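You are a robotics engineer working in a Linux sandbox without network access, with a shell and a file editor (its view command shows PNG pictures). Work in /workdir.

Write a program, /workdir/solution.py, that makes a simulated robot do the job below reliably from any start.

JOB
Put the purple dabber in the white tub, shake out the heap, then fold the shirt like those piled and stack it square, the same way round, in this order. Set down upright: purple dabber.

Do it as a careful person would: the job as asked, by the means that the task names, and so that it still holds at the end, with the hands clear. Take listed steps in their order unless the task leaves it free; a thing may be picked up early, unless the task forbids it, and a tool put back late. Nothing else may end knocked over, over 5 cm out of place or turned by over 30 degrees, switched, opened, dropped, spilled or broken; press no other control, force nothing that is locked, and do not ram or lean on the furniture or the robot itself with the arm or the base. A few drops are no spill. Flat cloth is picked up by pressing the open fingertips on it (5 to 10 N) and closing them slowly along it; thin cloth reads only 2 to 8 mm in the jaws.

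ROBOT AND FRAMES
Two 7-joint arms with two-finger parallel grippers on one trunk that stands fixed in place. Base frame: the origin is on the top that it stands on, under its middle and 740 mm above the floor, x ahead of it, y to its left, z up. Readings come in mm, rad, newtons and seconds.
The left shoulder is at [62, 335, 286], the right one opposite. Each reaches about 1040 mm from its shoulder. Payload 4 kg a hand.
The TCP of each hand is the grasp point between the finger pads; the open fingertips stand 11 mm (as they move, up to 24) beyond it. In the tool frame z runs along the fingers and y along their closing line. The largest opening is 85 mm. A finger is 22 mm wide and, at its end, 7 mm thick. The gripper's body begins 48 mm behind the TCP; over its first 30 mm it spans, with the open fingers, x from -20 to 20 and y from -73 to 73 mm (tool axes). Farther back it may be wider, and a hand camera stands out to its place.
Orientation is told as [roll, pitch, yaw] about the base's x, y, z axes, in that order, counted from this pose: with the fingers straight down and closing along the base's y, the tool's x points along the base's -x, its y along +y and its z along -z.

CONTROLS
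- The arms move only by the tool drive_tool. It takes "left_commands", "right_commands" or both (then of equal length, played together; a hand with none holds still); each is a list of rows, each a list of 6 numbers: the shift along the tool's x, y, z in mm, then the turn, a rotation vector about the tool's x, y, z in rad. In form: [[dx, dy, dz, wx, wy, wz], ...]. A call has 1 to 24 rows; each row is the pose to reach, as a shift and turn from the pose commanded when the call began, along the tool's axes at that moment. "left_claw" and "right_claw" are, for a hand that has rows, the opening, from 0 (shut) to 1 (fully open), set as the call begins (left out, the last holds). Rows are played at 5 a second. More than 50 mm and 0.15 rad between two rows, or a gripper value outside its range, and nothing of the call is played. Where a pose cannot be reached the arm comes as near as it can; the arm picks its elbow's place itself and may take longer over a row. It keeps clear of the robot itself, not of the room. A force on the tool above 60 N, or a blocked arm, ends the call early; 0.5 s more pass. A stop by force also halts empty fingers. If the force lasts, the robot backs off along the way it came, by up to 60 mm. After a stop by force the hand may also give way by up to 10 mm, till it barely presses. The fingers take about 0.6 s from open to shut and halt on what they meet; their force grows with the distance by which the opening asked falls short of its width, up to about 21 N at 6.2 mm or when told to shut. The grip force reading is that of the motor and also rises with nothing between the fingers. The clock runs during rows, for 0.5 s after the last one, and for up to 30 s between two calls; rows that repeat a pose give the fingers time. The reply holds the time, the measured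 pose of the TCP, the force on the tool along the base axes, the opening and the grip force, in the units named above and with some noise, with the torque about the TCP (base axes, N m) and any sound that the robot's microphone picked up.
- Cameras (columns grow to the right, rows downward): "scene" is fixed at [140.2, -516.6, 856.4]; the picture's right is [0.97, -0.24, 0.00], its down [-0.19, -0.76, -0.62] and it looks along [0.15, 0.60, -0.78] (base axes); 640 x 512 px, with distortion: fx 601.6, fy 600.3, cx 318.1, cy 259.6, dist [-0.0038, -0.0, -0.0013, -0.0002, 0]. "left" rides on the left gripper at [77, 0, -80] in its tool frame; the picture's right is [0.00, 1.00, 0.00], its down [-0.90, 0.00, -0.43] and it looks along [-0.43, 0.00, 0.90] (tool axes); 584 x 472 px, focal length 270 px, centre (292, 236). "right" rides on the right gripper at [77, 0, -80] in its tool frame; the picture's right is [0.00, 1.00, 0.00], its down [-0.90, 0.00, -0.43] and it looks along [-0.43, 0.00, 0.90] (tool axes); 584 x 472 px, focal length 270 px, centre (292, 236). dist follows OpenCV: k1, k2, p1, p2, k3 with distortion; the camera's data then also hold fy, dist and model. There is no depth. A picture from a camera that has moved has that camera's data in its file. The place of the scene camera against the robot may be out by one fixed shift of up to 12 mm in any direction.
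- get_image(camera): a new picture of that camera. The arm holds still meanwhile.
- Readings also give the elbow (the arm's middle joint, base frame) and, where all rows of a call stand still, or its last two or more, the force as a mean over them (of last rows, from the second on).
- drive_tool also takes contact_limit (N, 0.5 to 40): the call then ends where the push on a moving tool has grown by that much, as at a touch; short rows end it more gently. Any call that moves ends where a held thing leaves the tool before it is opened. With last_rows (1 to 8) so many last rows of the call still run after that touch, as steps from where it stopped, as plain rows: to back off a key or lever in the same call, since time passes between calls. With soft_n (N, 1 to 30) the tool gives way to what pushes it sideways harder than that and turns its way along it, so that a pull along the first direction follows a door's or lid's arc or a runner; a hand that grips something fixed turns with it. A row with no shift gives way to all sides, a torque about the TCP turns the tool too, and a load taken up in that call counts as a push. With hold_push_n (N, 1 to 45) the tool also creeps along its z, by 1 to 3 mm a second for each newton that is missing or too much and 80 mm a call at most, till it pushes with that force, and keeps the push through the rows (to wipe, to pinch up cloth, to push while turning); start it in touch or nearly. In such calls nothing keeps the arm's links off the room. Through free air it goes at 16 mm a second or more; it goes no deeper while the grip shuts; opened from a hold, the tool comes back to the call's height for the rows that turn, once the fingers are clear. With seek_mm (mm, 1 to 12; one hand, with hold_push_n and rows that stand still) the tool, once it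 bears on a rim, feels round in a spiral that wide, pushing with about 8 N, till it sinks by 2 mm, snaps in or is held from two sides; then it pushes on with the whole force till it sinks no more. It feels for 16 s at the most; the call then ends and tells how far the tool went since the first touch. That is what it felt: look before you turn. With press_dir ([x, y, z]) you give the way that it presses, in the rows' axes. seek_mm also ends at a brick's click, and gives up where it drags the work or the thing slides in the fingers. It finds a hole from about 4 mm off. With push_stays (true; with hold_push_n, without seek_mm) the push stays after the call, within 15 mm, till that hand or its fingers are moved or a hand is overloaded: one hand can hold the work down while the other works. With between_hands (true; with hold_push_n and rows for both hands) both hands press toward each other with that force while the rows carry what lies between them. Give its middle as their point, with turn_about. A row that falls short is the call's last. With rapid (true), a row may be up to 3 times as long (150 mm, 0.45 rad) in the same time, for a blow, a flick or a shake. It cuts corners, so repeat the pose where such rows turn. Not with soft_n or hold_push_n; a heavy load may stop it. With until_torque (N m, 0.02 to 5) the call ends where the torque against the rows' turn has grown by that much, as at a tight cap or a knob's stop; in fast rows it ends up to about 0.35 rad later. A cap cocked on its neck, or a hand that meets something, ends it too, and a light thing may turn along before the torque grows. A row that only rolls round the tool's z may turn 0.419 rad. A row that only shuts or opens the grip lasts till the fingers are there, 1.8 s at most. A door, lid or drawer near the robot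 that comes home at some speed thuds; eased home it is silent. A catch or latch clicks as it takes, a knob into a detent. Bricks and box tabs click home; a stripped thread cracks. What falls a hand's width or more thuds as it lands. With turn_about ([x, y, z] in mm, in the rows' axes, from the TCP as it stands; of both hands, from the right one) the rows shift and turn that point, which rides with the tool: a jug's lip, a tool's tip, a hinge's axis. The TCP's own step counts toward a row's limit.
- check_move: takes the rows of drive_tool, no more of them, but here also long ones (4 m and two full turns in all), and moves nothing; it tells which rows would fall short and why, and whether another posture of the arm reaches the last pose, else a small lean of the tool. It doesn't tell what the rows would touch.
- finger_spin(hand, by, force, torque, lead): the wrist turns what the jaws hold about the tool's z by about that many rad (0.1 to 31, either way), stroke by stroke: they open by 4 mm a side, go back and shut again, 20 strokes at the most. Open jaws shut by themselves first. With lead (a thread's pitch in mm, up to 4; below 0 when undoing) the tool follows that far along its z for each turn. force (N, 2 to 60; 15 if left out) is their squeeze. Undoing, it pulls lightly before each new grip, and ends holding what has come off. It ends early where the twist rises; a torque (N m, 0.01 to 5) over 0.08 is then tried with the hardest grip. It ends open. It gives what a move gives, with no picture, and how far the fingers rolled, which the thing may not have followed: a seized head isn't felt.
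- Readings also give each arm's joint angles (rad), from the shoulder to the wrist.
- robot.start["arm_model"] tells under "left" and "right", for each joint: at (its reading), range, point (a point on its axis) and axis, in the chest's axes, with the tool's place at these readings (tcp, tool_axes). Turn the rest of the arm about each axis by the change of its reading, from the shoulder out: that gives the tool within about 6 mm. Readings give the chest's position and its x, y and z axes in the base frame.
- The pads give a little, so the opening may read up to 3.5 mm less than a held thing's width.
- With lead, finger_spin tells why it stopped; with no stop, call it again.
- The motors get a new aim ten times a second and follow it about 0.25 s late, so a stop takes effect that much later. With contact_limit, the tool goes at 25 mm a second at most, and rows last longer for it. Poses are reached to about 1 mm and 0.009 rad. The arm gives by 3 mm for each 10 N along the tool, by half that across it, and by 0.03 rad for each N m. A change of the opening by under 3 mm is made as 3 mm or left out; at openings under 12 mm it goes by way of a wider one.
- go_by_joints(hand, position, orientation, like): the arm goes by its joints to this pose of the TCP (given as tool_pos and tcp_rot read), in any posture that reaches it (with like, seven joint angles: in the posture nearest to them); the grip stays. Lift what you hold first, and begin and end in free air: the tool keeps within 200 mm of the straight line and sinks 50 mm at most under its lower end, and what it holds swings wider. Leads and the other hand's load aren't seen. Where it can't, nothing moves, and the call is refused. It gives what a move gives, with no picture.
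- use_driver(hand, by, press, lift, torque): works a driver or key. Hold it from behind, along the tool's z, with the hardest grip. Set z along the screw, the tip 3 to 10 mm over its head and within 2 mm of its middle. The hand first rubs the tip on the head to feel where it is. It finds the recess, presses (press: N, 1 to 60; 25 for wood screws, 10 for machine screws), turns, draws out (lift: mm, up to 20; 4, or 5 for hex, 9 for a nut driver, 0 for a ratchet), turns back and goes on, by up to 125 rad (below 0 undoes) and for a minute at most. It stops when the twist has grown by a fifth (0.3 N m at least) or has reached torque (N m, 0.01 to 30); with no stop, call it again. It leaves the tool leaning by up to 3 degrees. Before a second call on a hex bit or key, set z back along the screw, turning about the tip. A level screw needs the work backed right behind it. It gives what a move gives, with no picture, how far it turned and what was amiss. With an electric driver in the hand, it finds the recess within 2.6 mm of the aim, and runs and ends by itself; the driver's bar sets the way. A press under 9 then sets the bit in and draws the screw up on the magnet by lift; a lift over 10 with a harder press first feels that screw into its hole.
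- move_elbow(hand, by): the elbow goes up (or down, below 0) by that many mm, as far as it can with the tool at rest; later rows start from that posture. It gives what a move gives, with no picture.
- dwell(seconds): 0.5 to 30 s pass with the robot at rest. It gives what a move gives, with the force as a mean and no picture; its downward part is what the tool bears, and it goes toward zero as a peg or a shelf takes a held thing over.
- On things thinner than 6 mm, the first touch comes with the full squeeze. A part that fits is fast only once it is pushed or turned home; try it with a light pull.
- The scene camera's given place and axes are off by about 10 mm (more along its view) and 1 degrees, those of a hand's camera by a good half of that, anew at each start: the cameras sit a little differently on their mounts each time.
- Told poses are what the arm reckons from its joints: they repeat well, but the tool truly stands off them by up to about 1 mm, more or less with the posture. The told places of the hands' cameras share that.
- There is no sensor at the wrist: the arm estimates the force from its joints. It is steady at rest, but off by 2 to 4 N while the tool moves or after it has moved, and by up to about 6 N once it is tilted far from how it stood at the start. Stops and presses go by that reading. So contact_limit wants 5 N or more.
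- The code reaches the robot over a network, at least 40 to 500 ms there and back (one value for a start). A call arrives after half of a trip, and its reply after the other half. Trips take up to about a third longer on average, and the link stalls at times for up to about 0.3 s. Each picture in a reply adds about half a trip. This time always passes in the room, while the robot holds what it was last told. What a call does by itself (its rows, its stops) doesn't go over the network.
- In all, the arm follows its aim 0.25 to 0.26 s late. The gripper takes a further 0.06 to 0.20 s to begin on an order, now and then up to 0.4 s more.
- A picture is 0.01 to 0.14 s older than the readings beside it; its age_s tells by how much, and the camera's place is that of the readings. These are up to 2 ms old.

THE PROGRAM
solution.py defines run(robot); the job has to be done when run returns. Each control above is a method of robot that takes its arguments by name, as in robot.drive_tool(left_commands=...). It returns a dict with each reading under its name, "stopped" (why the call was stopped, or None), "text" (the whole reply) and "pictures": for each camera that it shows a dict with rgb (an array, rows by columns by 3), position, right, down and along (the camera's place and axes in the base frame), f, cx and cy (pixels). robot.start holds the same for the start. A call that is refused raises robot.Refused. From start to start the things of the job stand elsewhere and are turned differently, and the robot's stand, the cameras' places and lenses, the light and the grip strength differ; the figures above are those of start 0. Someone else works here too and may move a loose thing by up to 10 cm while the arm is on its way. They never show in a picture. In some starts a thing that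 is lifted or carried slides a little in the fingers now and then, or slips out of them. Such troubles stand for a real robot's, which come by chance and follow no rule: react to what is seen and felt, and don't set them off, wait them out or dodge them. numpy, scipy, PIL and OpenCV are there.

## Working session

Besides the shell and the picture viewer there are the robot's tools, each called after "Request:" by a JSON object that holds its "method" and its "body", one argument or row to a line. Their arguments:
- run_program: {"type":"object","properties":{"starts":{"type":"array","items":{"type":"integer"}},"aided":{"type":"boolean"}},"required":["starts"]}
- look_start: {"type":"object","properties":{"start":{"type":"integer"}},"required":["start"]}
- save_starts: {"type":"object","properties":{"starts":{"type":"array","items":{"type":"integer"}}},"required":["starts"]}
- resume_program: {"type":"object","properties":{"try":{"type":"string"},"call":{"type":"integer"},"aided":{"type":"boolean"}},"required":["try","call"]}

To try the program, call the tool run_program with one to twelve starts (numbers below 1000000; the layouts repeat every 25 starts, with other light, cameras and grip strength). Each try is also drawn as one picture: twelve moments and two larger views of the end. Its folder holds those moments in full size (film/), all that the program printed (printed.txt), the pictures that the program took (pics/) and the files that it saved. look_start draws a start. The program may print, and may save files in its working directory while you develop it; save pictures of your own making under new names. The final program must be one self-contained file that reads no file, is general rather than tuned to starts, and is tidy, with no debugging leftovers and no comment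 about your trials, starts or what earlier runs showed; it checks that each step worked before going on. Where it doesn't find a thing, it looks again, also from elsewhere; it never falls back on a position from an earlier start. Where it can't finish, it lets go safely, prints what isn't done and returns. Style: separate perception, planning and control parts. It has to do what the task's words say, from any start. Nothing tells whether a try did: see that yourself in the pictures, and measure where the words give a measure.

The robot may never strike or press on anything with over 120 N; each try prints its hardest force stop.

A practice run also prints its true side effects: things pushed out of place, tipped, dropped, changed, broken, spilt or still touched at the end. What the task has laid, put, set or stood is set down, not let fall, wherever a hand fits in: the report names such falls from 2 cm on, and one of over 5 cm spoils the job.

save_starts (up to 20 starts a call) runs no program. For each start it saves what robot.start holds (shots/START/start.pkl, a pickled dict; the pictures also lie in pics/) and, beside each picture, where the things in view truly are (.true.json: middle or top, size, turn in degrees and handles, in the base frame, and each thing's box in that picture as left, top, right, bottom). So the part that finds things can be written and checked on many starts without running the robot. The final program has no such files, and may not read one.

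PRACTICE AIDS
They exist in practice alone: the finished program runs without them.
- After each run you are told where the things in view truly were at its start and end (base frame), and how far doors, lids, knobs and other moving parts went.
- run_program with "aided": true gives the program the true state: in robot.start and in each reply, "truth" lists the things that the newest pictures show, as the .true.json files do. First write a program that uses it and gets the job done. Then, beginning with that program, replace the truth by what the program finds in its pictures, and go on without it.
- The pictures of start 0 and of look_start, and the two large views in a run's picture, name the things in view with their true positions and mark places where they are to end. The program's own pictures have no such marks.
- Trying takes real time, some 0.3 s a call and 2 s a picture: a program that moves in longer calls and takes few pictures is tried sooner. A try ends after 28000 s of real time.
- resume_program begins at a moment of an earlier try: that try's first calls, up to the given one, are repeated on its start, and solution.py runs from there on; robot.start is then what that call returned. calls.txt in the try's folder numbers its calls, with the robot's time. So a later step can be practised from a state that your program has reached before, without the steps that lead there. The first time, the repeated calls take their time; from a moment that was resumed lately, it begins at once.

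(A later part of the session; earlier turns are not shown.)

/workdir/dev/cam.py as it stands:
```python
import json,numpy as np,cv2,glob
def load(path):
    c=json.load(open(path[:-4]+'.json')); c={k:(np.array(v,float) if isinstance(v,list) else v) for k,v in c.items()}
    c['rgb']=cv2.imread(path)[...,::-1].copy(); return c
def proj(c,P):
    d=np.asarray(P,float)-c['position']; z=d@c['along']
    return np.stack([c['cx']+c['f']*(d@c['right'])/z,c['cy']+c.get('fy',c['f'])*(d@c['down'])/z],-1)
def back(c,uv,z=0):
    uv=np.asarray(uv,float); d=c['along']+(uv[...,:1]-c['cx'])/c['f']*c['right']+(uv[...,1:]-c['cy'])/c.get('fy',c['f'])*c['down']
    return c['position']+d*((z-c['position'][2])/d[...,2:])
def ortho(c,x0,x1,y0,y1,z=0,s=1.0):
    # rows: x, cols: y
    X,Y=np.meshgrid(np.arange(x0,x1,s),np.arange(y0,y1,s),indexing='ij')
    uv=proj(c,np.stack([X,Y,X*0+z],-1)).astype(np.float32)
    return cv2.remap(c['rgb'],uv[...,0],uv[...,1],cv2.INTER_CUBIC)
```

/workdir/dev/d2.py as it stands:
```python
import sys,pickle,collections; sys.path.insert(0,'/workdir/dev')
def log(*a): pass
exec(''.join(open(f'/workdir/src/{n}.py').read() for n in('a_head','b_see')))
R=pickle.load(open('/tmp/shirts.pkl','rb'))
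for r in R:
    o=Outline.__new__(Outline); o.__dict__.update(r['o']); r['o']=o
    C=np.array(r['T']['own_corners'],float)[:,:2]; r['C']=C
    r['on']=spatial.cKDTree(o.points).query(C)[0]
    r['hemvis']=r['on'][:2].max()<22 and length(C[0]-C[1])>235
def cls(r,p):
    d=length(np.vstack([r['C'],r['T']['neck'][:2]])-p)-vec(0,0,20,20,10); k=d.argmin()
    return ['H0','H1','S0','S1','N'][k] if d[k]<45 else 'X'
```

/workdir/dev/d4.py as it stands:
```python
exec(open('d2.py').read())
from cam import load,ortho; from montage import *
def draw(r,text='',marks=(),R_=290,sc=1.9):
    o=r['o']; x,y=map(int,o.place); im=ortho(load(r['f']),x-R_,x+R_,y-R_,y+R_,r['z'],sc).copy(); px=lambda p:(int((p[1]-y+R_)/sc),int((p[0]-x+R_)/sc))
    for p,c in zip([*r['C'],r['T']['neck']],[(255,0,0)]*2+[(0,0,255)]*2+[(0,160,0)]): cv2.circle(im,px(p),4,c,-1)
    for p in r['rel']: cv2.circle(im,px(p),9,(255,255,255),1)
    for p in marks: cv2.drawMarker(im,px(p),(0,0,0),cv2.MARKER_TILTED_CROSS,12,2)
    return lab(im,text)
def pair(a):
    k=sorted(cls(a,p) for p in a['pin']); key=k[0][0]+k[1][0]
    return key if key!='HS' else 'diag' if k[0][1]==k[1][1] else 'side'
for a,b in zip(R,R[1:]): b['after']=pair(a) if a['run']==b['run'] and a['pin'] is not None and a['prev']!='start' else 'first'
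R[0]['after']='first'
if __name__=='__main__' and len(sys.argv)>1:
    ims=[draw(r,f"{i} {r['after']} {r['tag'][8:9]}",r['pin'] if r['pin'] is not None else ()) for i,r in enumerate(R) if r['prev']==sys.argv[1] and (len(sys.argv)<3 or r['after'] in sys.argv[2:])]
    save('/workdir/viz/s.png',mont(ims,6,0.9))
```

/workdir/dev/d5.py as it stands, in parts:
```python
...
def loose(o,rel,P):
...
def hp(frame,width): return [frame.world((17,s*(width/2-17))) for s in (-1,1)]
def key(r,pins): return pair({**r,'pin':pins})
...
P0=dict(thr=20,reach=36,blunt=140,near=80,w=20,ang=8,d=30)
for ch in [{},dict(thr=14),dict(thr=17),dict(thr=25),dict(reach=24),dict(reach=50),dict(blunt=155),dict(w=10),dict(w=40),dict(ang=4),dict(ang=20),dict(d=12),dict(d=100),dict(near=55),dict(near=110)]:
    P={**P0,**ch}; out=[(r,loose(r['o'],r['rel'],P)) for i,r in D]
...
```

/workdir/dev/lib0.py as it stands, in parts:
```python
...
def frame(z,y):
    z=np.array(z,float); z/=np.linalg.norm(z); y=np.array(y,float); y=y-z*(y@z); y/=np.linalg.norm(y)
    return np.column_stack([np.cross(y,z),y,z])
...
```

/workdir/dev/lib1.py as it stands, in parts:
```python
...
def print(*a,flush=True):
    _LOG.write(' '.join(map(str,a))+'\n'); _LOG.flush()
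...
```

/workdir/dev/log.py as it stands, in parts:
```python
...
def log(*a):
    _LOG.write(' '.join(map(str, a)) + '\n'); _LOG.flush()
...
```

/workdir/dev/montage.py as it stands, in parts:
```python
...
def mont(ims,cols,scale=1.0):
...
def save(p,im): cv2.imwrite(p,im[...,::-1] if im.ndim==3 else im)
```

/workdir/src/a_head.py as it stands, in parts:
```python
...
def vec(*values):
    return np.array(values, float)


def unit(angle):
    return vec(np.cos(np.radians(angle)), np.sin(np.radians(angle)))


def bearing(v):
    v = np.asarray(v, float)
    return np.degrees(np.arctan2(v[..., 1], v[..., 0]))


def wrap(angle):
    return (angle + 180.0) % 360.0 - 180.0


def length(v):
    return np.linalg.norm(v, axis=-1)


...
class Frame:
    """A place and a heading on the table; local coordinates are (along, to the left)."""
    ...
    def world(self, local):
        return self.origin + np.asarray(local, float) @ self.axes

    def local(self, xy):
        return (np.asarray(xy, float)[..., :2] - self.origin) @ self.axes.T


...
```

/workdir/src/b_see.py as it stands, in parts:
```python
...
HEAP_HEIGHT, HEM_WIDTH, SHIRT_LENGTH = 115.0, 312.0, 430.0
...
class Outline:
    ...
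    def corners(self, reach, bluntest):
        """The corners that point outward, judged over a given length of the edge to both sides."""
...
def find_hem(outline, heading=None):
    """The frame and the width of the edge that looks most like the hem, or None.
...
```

View /workdir/viz/s.png

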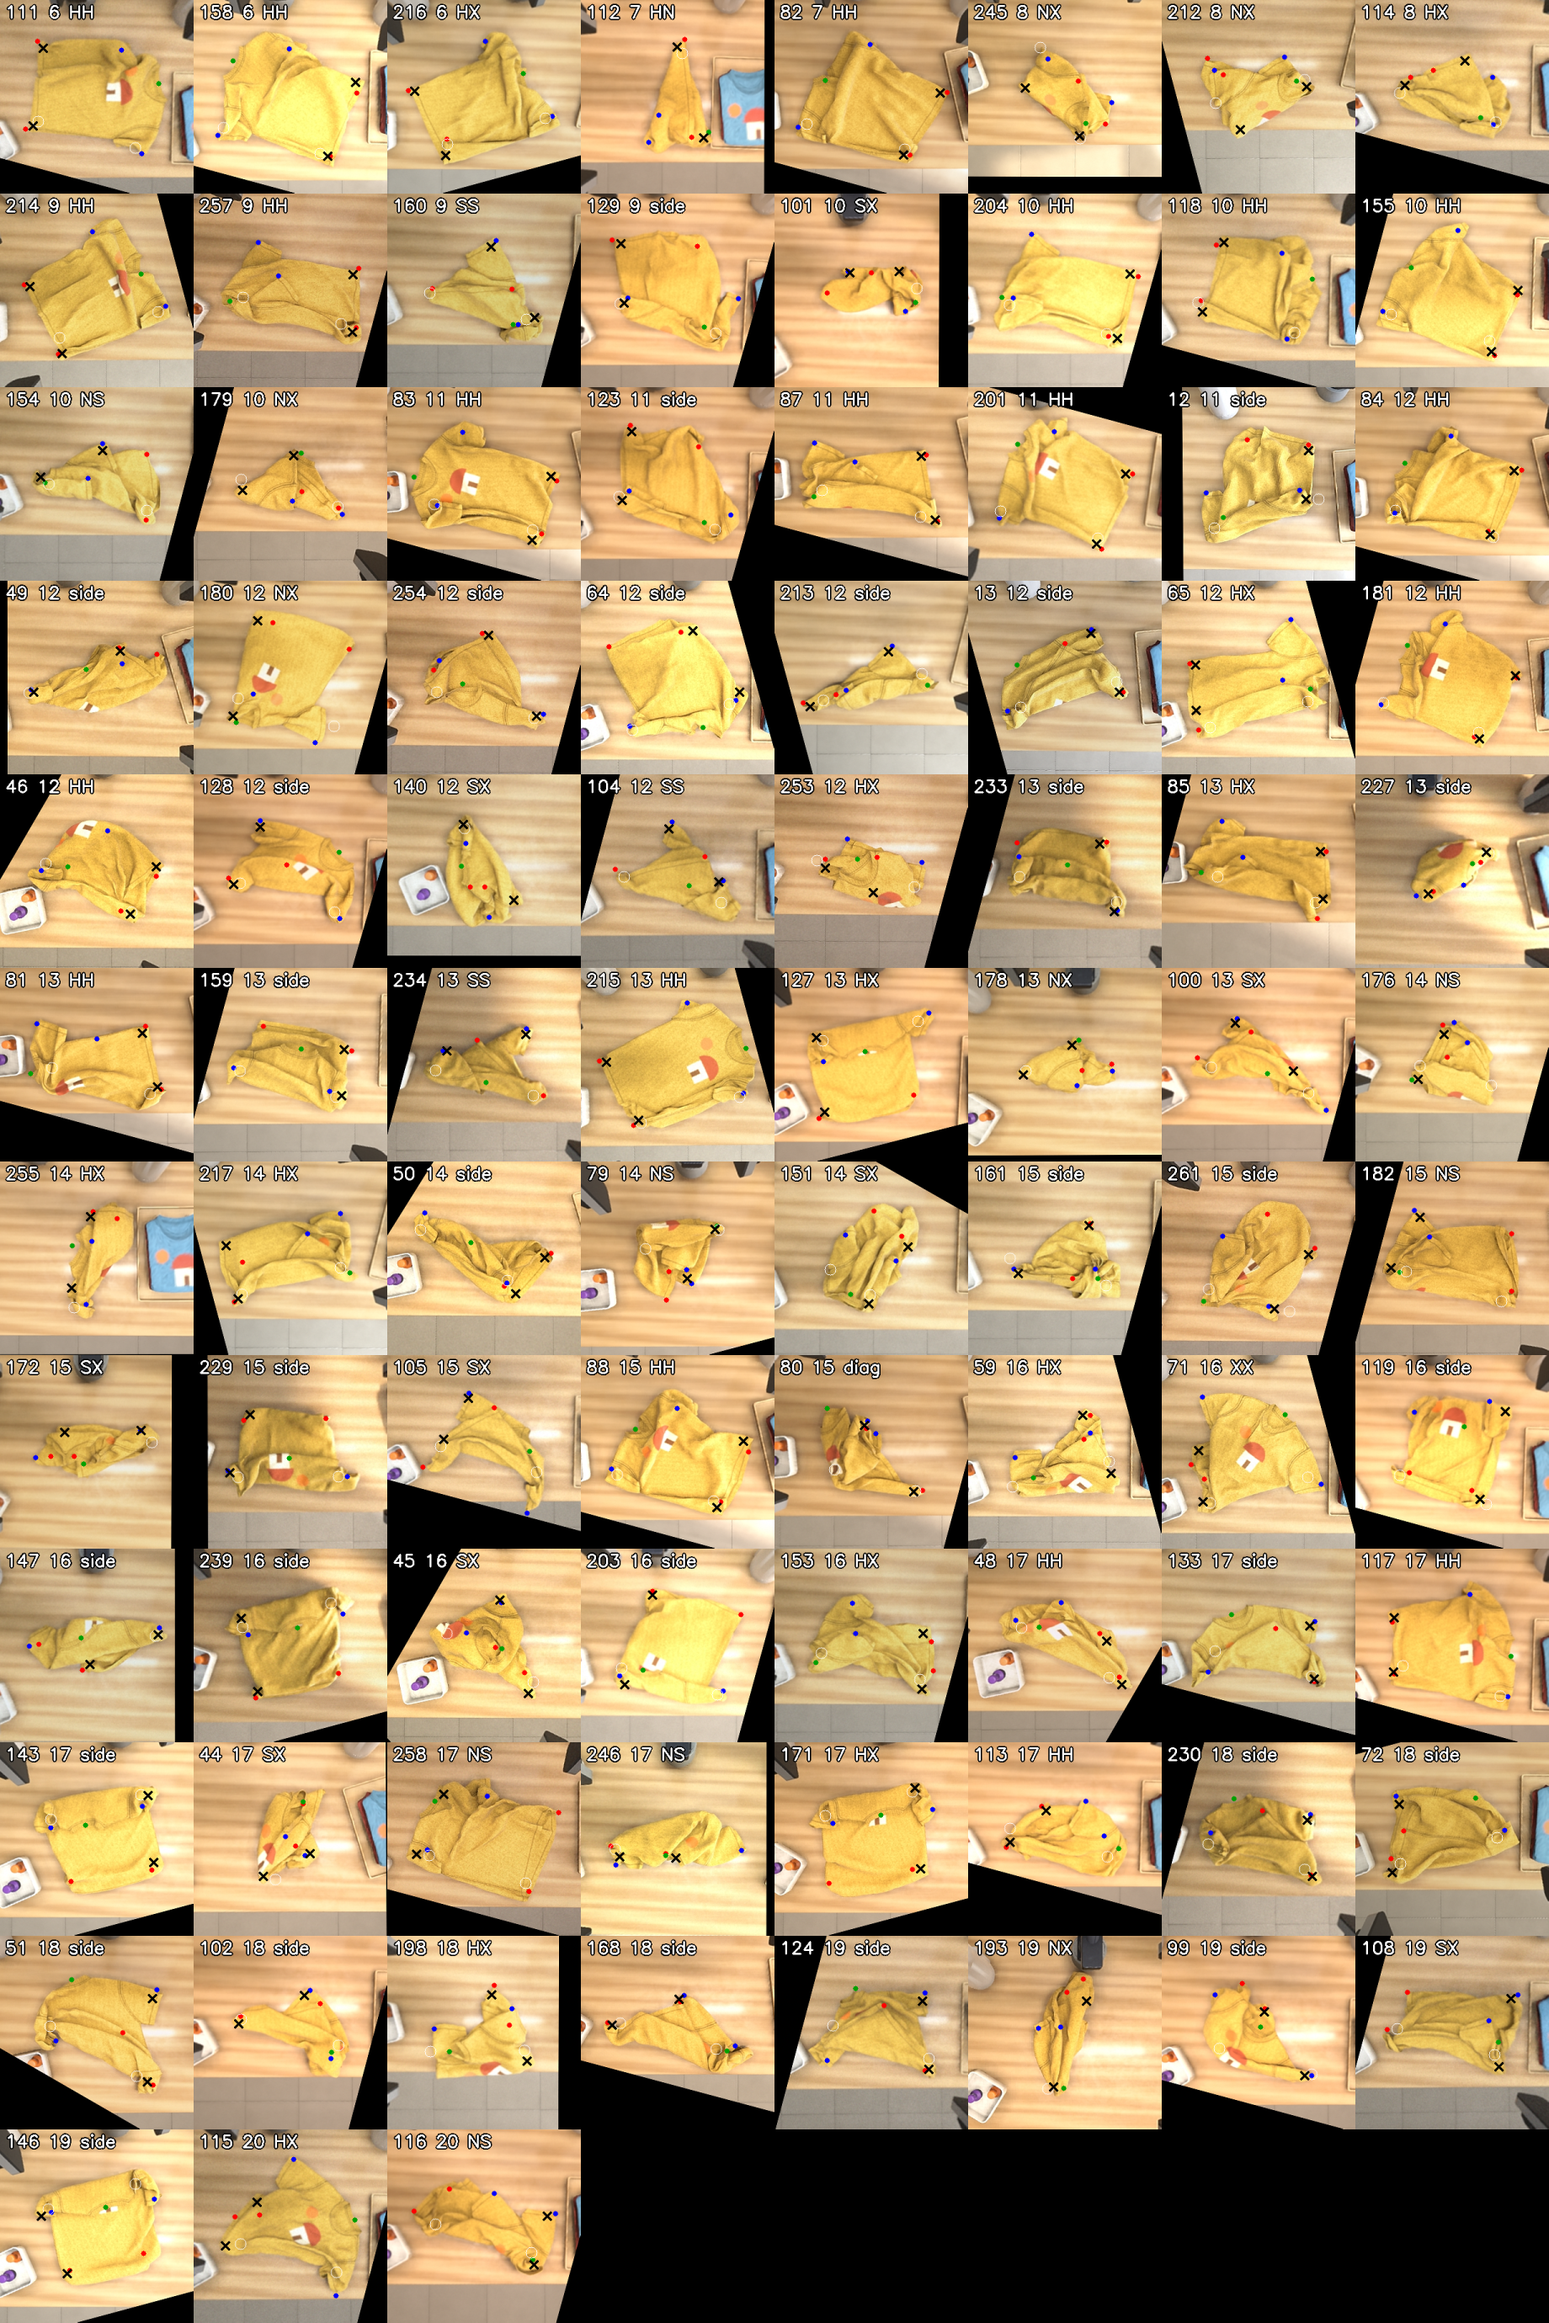

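```bash
cd /workdir/dev; cat > d6.py <<'EOF'
src=open('d5.py').read(); exec(src[:src.index("for ch in [")])
P0['thr']=16
for A in (50,60,68,75,85):
    print(A,collections.Counter(key(r,hp(*b[1])) for i,r in D if r['o'].area>A*1000 for b in [loose(r['o'],r['rel'],P0)] if b[1]).most_common())
E=[r for i,r in D if not (r['o'].area>68000 and loose(r['o'],r['rel'],P0)[1])]
H=[r for r in R if r['prev']=='start' and r['pin'] is not None]; 
for r in H: r['rel']=np.empty((0,2))
V=dict(SS=1,HH=.8,side=.7,HN=.6,diag=.5,SX=.45,NS=.4,HX=.15,NX=.1,XX=.15,NN=0)
def feats(r):
    o=r['o']; cs=o.corners(24,170); n=len(o.points); F=[]
    hull=cv2.convexHull(o.points.astype(np.float32)); mid=o.points.mean(0)
    for c in cs:
        k=length(o.points-c.place).argmin(); a=lambda m:180-wrap(bearing(o.points[(k+m)%n]-c.place)-bearing(c.place-o.points[k-m]))
        F.append((c.angle,a(30),a(55),cv2.pointPolygonTest(hull,tuple(map(float,c.place)),True),length(r['rel']-c.place).min() if len(r['rel']) else 999))
    F=np.array(F); I=np.array(list(itertools.combinations(range(len(cs)),2)))
    pins=[c.place-13*unit(c.outward) for c in cs]
    r['F']=F[I]; r['dist']=np.array([length(cs[a].place-cs[b].place) for a,b in I]); r['keys']=[key(r,[pins[a],pins[b]]) for a,b in I]
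for r in E+H: feats(r)
def choose(r,p):
    F=r['F']; tried=(F[...,4]<p['near']).sum(1)
    c=p['w']*abs(r['dist']-p['d0'])+p['step']*(F[...,0]>122).sum(1)+p['a']*np.maximum(0,F[...,0]-p['a0']).sum(1)+p['b']*np.maximum(0,F[...,1]-p['b0']).sum(1)+p['c']*np.maximum(0,F[...,2]-p['c0']).sum(1)+p['h']*F[...,3].sum(1)+np.array([0,p['one'],p['two']])[tried]
    return r['keys'][c.argmin()]
def score(p,S=E): return np.mean([V[choose(r,p)] for r in S])
old=dict(w=1,d0=340,step=150,a=0,a0=100,b=0,b0=90,c=0,c0=90,h=0,one=50,two=200,near=60)
def show(p): print({k:v for k,v in p.items() if v!=old[k]},f'{score(p):.2f} heap {score(p,H):.2f}',collections.Counter(choose(r,p) for r in E).most_common())
print(len(E),len(H),'best possible',np.mean([max(V[k] for k in r['keys']) for r in E])); show(old)
G=dict(d0=[280,340,400,460,600],step=[0,75,150],a=[0,1,2,4],a0=[80,100,120],b=[0,1,2,4,8],b0=[60,90,110],c=[0,1,2,4,8],c0=[60,90,110],h=[0,3,10],one=[-100,-50,0,50],two=[0,100,200,400],near=[60,80])
p=dict(old)
for it in range(8):
    q=max(({**p,k:v} for k in G for v in G[k]),key=lambda q:score(q)+0.3*score(q,H))
    if score(q)+0.3*score(q,H)<=score(p)+0.3*score(p,H)+1e-9: break
    p=q; show(p)
for b in (2,4,8):
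  for d0 in (340,400): show({**old,'b':b,'d0':d0,'one':0,'two':300,'near':80}); show({**old,'b':b,'d0':d0,'one':0,'two':300,'near':80,'step':0})
EOF
python3 d6.py
```

```text
strict Counter({'HH': 22, 'SS': 2, 'NS': 1, 'side': 1, 'diag': 1})
50 [('HH', 17), ('side', 12), ('HX', 7), ('SX', 2), ('NS', 2), ('XX', 1), ('SS', 1), ('NX', 1)]
60 [('HH', 17), ('side', 10), ('HX', 5), ('XX', 1), ('NX', 1), ('NS', 1)]
68 [('HH', 16), ('side', 6), ('HX', 5), ('XX', 1), ('NX', 1), ('NS', 1)]
75 [('HH', 14), ('side', 5), ('HX', 4), ('XX', 1), ('NX', 1), ('NS', 1)]
85 [('HH', 13), ('side', 3), ('HX', 3), ('XX', 1), ('NX', 1)]
100 23 best possible 0.997
{} 0.55 heap 1.00 [('SS', 21), ('SX', 20), ('side', 13), ('HX', 13), ('diag', 9), ('NS', 8), ('HN', 7), ('NX', 5), ('HH', 2), ('XX', 2)]
{'c': 4} 0.58 heap 1.00 [('SS', 22), ('SX', 22), ('diag', 19), ('side', 14), ('HN', 6), ('NX', 5), ('NS', 5), ('HX', 5), ('XX', 2)]
{'c': 4, 'near': 80} 0.60 heap 1.00 [('SS', 23), ('diag', 20), ('SX', 18), ('side', 14), ('HN', 8), ('HX', 6), ('NS', 5), ('NX', 3), ('XX', 2), ('HH', 1)]
{'b': 1, 'c': 4, 'near': 80} 0.61 heap 1.00 [('SS', 24), ('diag', 19), ('SX', 18), ('side', 15), ('HN', 8), ('NS', 5), ('HX', 5), ('NX', 3), ('XX', 2), ('HH', 1)]
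{'b': 2, 'one': 0, 'two': 300, 'near': 80} 0.57 heap 0.98 [('SS', 22), ('SX', 20), ('diag', 19), ('side', 12), ('HX', 9), ('HN', 7), ('NS', 6), ('XX', 3), ('NX', 2)]
{'step': 0, 'b': 2, 'one': 0, 'two': 300, 'near': 80} 0.57 heap 0.93 [('SX', 23), ('diag', 22), ('SS', 20), ('side', 10), ('HN', 8), ('HX', 7), ('NS', 4), ('XX', 4), ('NX', 2)]
{'d0': 400, 'b': 2, 'one': 0, 'two': 300, 'near': 80} 0.59 heap 0.98 [('SS', 25), ('diag', 22), ('SX', 18), ('side', 9), ('HN', 8), ('HX', 8), ('NS', 6), ('NX', 2), ('XX', 2)]
{'d0': 400, 'step': 0, 'b': 2, 'one': 0, 'two': 300, 'near': 80} 0.60 heap 0.93 [('diag', 26), ('SS', 25), ('SX', 17), ('HN', 10), ('side', 7), ('HX', 6), ('NS', 4), ('XX', 3), ('NX', 2)]
{'b': 4, 'one': 0, 'two': 300, 'near': 80} 0.58 heap 0.97 [('diag', 22), ('SS', 20), ('SX', 20), ('side', 14), ('HN', 7), ('HX', 7), ('NS', 5), ('XX', 3), ('NX', 2)]
{'step': 0, 'b': 4, 'one': 0, 'two': 300, 'near': 80} 0.57 heap 0.93 [('diag', 25), ('SX', 21), ('SS', 18), ('side', 13), ('HN', 8), ('HX', 5), ('NS', 4), ('XX', 4), ('NX', 2)]
{'d0': 400, 'b': 4, 'one': 0, 'two': 300, 'near': 80} 0.59 heap 0.97 [('diag', 26), ('SS', 22), ('SX', 18), ('side', 11), ('HN', 7), ('HX', 6), ('NS', 5), ('XX', 3), ('NX', 2)]
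{'d0': 400, 'step': 0, 'b': 4, 'one': 0, 'two': 300, 'near': 80} 0.58 heap 0.93 [('diag', 31), ('SS', 21), ('SX', 16), ('side', 9), ('HN', 9), ('NS', 4), ('HX', 4), ('XX', 4), ('NX', 2)]
{'b': 8, 'one': 0, 'two': 300, 'near': 80} 0.57 heap 0.93 [('diag', 25), ('SX', 18), ('side', 18), ('SS', 16), ('HX', 7), ('HN', 6), ('NS', 4), ('XX', 3), ('NX', 2), ('HH', 1)]
{'step': 0, 'b': 8, 'one': 0, 'two': 300, 'near': 80} 0.57 heap 0.91 [('diag', 28), ('side', 17), ('SX', 16), ('SS', 15), ('HN', 8), ('HX', 6), ('XX', 4), ('NS', 3), ('NX', 2), ('HH', 1)]
{'d0': 400, 'b': 8, 'one': 0, 'two': 300, 'near': 80} 0.58 heap 0.93 [('diag', 29), ('SS', 21), ('SX', 14), ('side', 13), ('HX', 7), ('HN', 7), ('NS', 4), ('XX', 3), ('NX', 2)]
{'d0': 400, 'step': 0, 'b': 8, 'one': 0, 'two': 300, 'near': 80} 0.58 heap 0.91 [('diag', 33), ('SS', 20), ('SX', 13), ('side', 11), ('HN', 8), ('HX', 6), ('XX', 4), ('NS', 3), ('NX', 2)]
```

```bash
cd /workdir/dev; cat > d7.py <<'EOF'
import sys; ARG=sys.argv[1:]; sys.argv=sys.argv[:1]
exec(open('d4.py').read())
def hp(frame,width): return [frame.world((17,s*(width/2-17))) for s in (-1,1)]
def key(r,pins): return pair({**r,'pin':pins})
def cands(r):
    o=r['o']; tree=spatial.cKDTree(o.points); out=[]
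    for a,b in itertools.permutations(o.corners(36,150),2):
        width=length(b.place-a.place); frame=Frame((a.place+b.place)/2,bearing(b.place-a.place)+90)
        if not 170<width<350: continue
        beyond=-frame.local(o.points)[:,0].min()
        if beyond>70: continue
        bend=tree.query(np.linspace(a.place,b.place,12))[0].mean()
        sides=[tree.query(frame.world(np.linspace((20,s),(160,s),8)))[0].mean() for s in (-HEM_WIDTH/2,HEM_WIDTH/2)]
        sides2=[tree.query(frame.world(np.linspace((20,s),(120,s),8)))[0].mean() for s in (-width/2,width/2)]
        rel=[length(r['rel']-c.place).min() if len(r['rel']) else 999 for c in (a,b)]
        out.append(dict(frame=frame,width=width,beyond=beyond,bend=bend,sides=np.array(sides),sides2=np.array(sides2),rel=np.array(rel),ang=vec(a.angle,b.angle),off=0 if r['lay'] is None else abs(wrap(frame.heading-r['lay'])),key=key(r,hp(frame,width))))
    return out
D=[(i,r) for i,r in enumerate(R) if r['prev'] in ('C','P','H','start','R')]
for i,r in D: r['c']=cands(r)
def unified(r,p):
    best=(p['thr'],None)
    if r['o'].area<p['area']: return best
    for c in r['c']:
        if c['ang'].max()>p['blunt']: continue
        held=c['rel']<p['near']
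        if held.sum()==2 and r['prev']!='H': extra=p['both']
        else: extra=0
        if held.sum()!=1: held=held&False
        m=c['bend']*p['bend']+abs(c['width']-p['w0'])/(p['w1'] if held.any() else p['w'])+max(0,c['beyond']-20)/3+np.where(held,p['held'],p['side']*c[p['s']]+p['ang']*np.maximum(0,c['ang']-95)).sum()+extra
        if m<best[0]: best=(m,c)
    return best
V=dict(SS=.3,HH=1,side=0,HN=-.2,diag=-.3,SX=-.3,NS=-.3,HX=.2,NX=-.5,XX=-.5,NN=-.5)
def score(p): return sum(V[b[1]['key']] for i,r in D for b in [unified(r,p)] if b[1])
def show(p): print(p,round(score(p),1),collections.Counter(b[1]['key'] for i,r in D for b in [unified(r,p)] if b[1]).most_common())
print('with HH cand',sum(any(c['key']=='HH' for c in r['c']) for i,r in D),'strict',collections.Counter(key(r,hp(*h)) for i,r in D for h in [find_hem(r['o'],r['lay'])] if h))
p=dict(thr=16,area=58000,blunt=140,near=80,both=5,bend=.5,w0=300,w=8,w1=20,held=5,side=.3,s='sides',ang=0.0)
G=dict(thr=[12,14,16,18,20,24,28],area=[0,50000,58000,65000],blunt=[125,140,150],near=[60,80,100],both=[0,5,10],bend=[.3,.5,.8,1.2],w0=[280,290,300],w=[5,8,12,20],w1=[8,12,20,40],held=[0,3,5,8,12],side=[0,.1,.2,.3,.5],s=['sides','sides2'],ang=[0,.1,.2,.4])
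show(p)
for it in range(10):
    q=max(({**p,k:v} for k in G for v in G[k]),key=score)
    if score(q)<=score(p)+0.25: break
    p=q; show(p)
for ch in eval(ARG[0]) if ARG else []: p={**p,**ch}; show(p)
out=[(i,r,unified(r,p)) for i,r in D]
save('/workdir/viz/s.png',mont([draw(r,f"{i} {b[0]:.0f} {b[1] and b[1]['key']}",hp(b[1]['frame'],b[1]['width']) if b[1] else ()) for i,r,b in sorted(out,key=lambda x:x[2][0]) if (b[1] and b[1]['key']!='HH') or (not b[1] and any(c['key']=='HH' for c in r['c']))],8,0.7))
print('nominal',[round(b[0]) for i,r,b in out if r['after']=='first' and r['prev']=='C'])
EOF
python3 d7.py
```

```text
with HH cand 144 strict Counter({'HH': 83, 'SS': 2, 'side': 2, 'HX': 1, 'NS': 1, 'diag': 1})
{'thr': 16, 'area': 58000, 'blunt': 140, 'near': 80, 'both': 5, 'bend': 0.5, 'w0': 300, 'w': 8, 'w1': 20, 'held': 5, 'side': 0.3, 's': 'sides', 'ang': 0.0} 87.7 [('HH', 89), ('side', 11), ('HX', 5), ('SX', 4), ('NS', 2), ('SS', 1), ('NX', 1), ('diag', 1)]
{'thr': 28, 'area': 58000, 'blunt': 140, 'near': 80, 'both': 5, 'bend': 0.5, 'w0': 300, 'w': 8, 'w1': 20, 'held': 5, 'side': 0.3, 's': 'sides', 'ang': 0.0} 98.2 [('HH', 102), ('side', 27), ('HX', 10), ('SX', 8), ('NS', 6), ('diag', 3), ('NX', 2), ('SS', 1)]
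{'thr': 28, 'area': 58000, 'blunt': 140, 'near': 80, 'both': 5, 'bend': 0.3, 'w0': 300, 'w': 8, 'w1': 20, 'held': 5, 'side': 0.3, 's': 'sides', 'ang': 0.0} 99.4 [('HH', 104), ('side', 28), ('HX', 9), ('SX', 9), ('NS', 7), ('diag', 3), ('NX', 2), ('SS', 1)]
{'thr': 28, 'area': 58000, 'blunt': 140, 'near': 60, 'both': 5, 'bend': 0.3, 'w0': 300, 'w': 8, 'w1': 20, 'held': 5, 'side': 0.3, 's': 'sides', 'ang': 0.0} 100.3 [('HH', 105), ('side', 27), ('SX', 10), ('HX', 9), ('NS', 7), ('diag', 4), ('NX', 1), ('SS', 1)]
{'thr': 28, 'area': 65000, 'blunt': 140, 'near': 60, 'both': 5, 'bend': 0.3, 'w0': 300, 'w': 8, 'w1': 20, 'held': 5, 'side': 0.3, 's': 'sides', 'ang': 0.0} 100.7 [('HH', 103), ('side', 26), ('HX', 9), ('SX', 7), ('NS', 5), ('diag', 1), ('NX', 1), ('SS', 1)]
{'thr': 28, 'area': 65000, 'blunt': 140, 'near': 60, 'both': 10, 'bend': 0.3, 'w0': 300, 'w': 8, 'w1': 20, 'held': 5, 'side': 0.3, 's': 'sides', 'ang': 0.0} 101.0 [('HH', 103), ('side', 27), ('HX', 9), ('SX', 6), ('NS', 5), ('diag', 1), ('NX', 1), ('SS', 1)]
nominal [3, 4, 4, 4, 4, 5, 3, 5, 4, 3, 7, 4, 4, 3, 5, 5, 4, 5, 6, 5, 4]
```

View /workdir/viz/s.png

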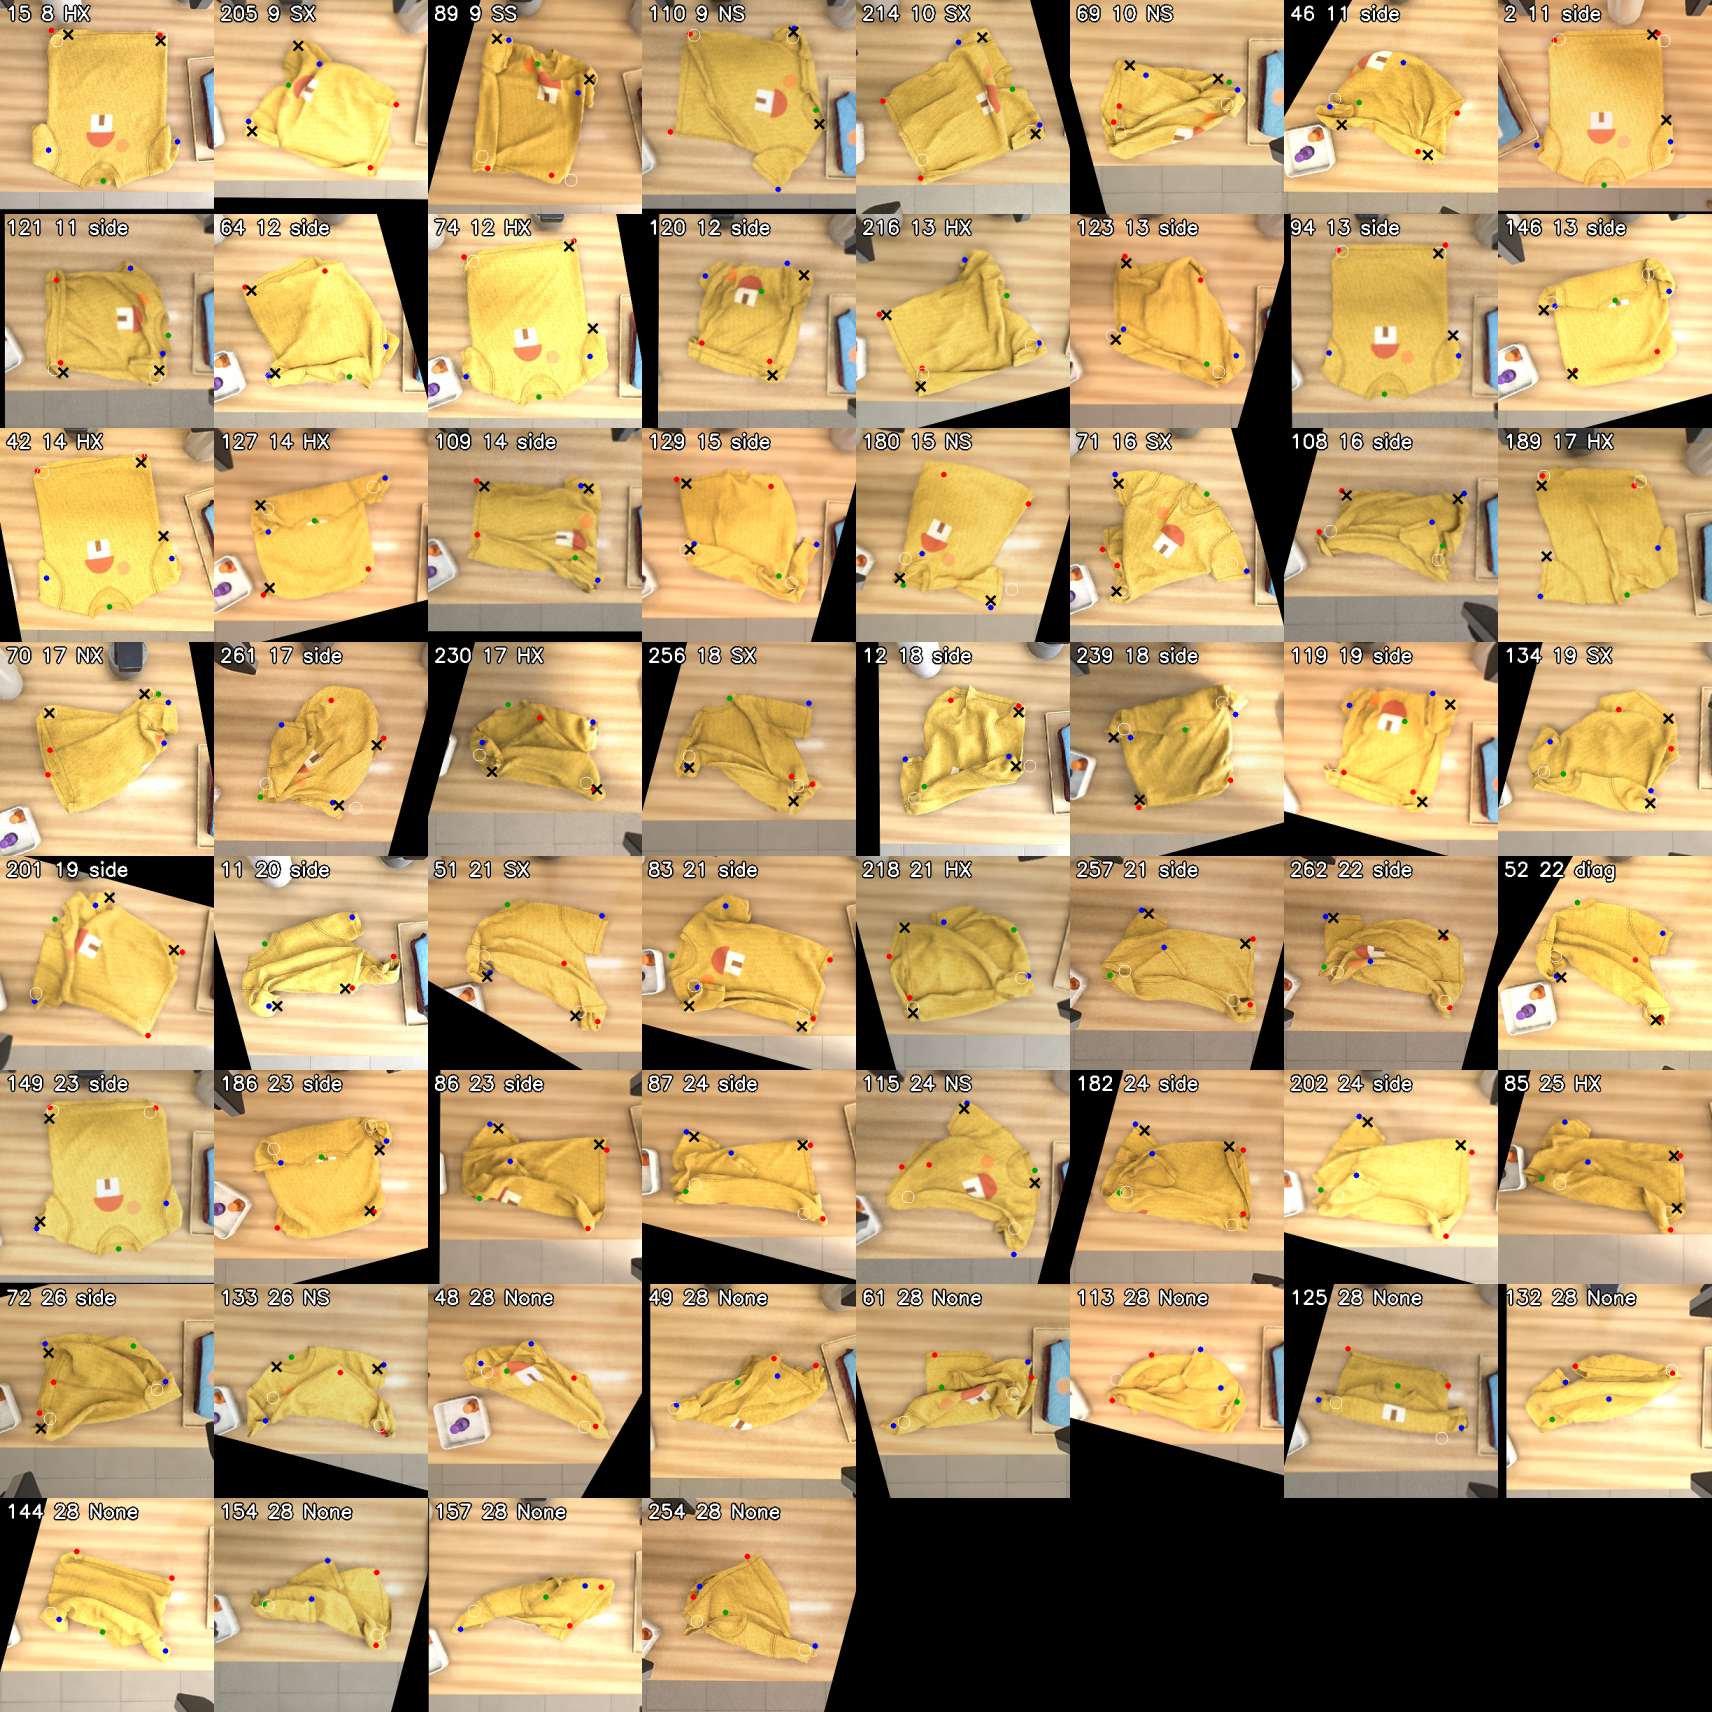

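```bash
cd /workdir/runs; for s in 100 101 118; do awk '/^packet_error/{f=1} /^REDO/{exit} f{print}' 032_start$s/log.txt | grep -av "travel\|truth" | sed 's/np.float64//g; s/array//g' | cut -c1-200; done; cd ../dev; cat > pat.py <<'EOF'
import sys,glob,os,re
from cam import *; from montage import *
ims=[]
for s in sys.argv[1:]:
    d=f'/workdir/runs/032_start{s}'; L=open(d+'/log.txt').read().split('\n'); fs=sorted(f for f in glob.glob(d+'/pics/*.png') if not os.path.basename(f).startswith('000'))
    for key in ('packet_error','after pat'):
        i=[i for i,l in enumerate(L) if l.startswith(key)][0]; n=sum('get_image' in l for l in L[:i])
        l=[x for x in L[:i] if 'find_pile' in x and 'Block' in x][-1]; x,y,h=map(float,re.search(r'origin=\(\[ *([-\d.]+), *([-\d.]+)\]\), heading=\(?([-\d.]+)',l).groups())
        sc=0.6; R=180; im=ortho(load(fs[n-1]),int(x)-R,int(x)+R,int(y)-R,int(y)+R,60,sc).copy(); n=im.shape[0]; im=cv2.warpAffine(im,cv2.getRotationMatrix2D((n/2,n/2),-h,1),(n,n))
        for g,c in ((0,(0,0,255)),(25,(255,0,0))): cv2.rectangle(im,(int(n/2-(94.5+g)/sc),int(n/2-(114.5+g)/sc)),(int(n/2+(94.5+g)/sc),int(n/2+(114.5+g)/sc)),c,1)
        ims.append(lab(im,f'{s} {key}'))
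save('/workdir/viz/t.png',mont(ims,4,0.7))
EOF
python3 pat.py 100 101 102 118 108 106
```

```text
packet_error -11.090068605151671
pat cost 19.709214587191777
#103 run<run<<module> t=282.0 (1783s cpu 27) L(372 528 129) w29.6 F(1 1 -0) e61 R(414 386 130) w30.0 F(-0 -1 -2) e22  
pat cost 10.35036769778573
#104 run<run<<module> t=284.6 (1821s cpu 27) L(324 516 129) w29.6 F(1 -2 -1) e52 R(366 374 131) w30.0 F(1 -2 -0) e24  
#105 rise<run<run t=285.7 (1822s cpu 27) L(324 516 184) w29.6 F(1 1 -1) e38 R(366 371 182) w30.0 F(0 -2 -1) e41  
#110 picture<look<locate<see_shirt get_image {'camera': 'left'}
frame Frame(origin=([412., 467.]), heading=197.06083297729492) area 40056 cut False roof [ 86. -18.]
   sides [-69. -78. -84. -90. -93. -93. -95. -80.] [98. 97. 95. 95. 97. 99. 95. 82.]
   ends [89. 23. -2. -4. -1. -0. -0.  1.  1. -0.  0.  0.  1.] [208. 220. 224. 221. 220. 220. 220. 220. 220. 224. 226. 223. 199.]
after pat -11.407868546802547
packet_error -9.267338047757903
pat cost 7.434802845005104
#96 run<run<<module> t=279.2 (1405s cpu 28) L(467 380 130) w30.9 F(-2 -1 -2) e7 R(468 234 129) w29.9 F(3 1 -1) e44  
pat cost 6.850319228969513
#97 run<run<<module> t=281.6 (1437s cpu 28) L(417 378 130) w30.9 F(-2 1 -2) e5 R(418 233 129) w29.9 F(3 1 -1) e55  
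#98 rise<run<run t=282.8 (1446s cpu 28) L(417 379 184) w30.9 F(-2 -2 -0) e4 R(418 233 184) w29.9 F(-0 1 -3) e49  
#102 picture<look<locate<see_shirt get_image {'camera': 'left'}
frame Frame(origin=([487., 307.]), heading=181.52145755290985) area 39739 cut False roof [100.  -9.]
   sides [-88. -94. -97. -97. -95. -94. -94. -78.] [69. 80. 87. 85. 84. 81. 79. 77.]
   ends [ 10.   2.   3.   1.  -4.  -9. -10. -13. -13.  -5.  -2.  24.  63.] [217. 219. 224. 234. 226. 222. 220. 220. 223. 229. 229. 223. 125.]
after pat -8.027063312109973
packet_error -0.2118021537786774
pat cost 10.165832313389885
#99 run<run<<module> t=231.4 (1266s cpu 22) L(452 455 130) w29.6 F(-2 0 1) e26 R(387 323 130) w30.4 F(0 -0 -0) e42  
pat cost 9.301798390144041
#100 run<run<<module> t=233.5 (1283s cpu 22) L(407 477 130) w29.6 F(0 0 2) e26 R(342 346 130) w30.4 F(2 -2 -1) e45  
#101 rise<run<run t=235.2 (1291s cpu 22) L(408 477 183) w29.6 F(1 0 1) e24 R(342 345 183) w30.4 F(-0 -1 0) e46  
#105 picture<look<locate<see_shirt get_image {'camera': 'left'}
frame Frame(origin=([438., 379.]), heading=153.1976661682129) area 43173 cut False roof [ 89. -12.]
   sides [-103. -112. -113. -111. -109. -108.  -95.  -64.] [ 91.  96.  97.  98. 100. 100. 103.  64.]
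   ends [7. 7. 6. 7. 7. 6. 6. 5. 4. 4. 3. 3. 6.] [205. 214. 223. 224. 218. 215. 216. 217. 220. 225. 220. 214. 207.]
after pat 1.353080382553685
```

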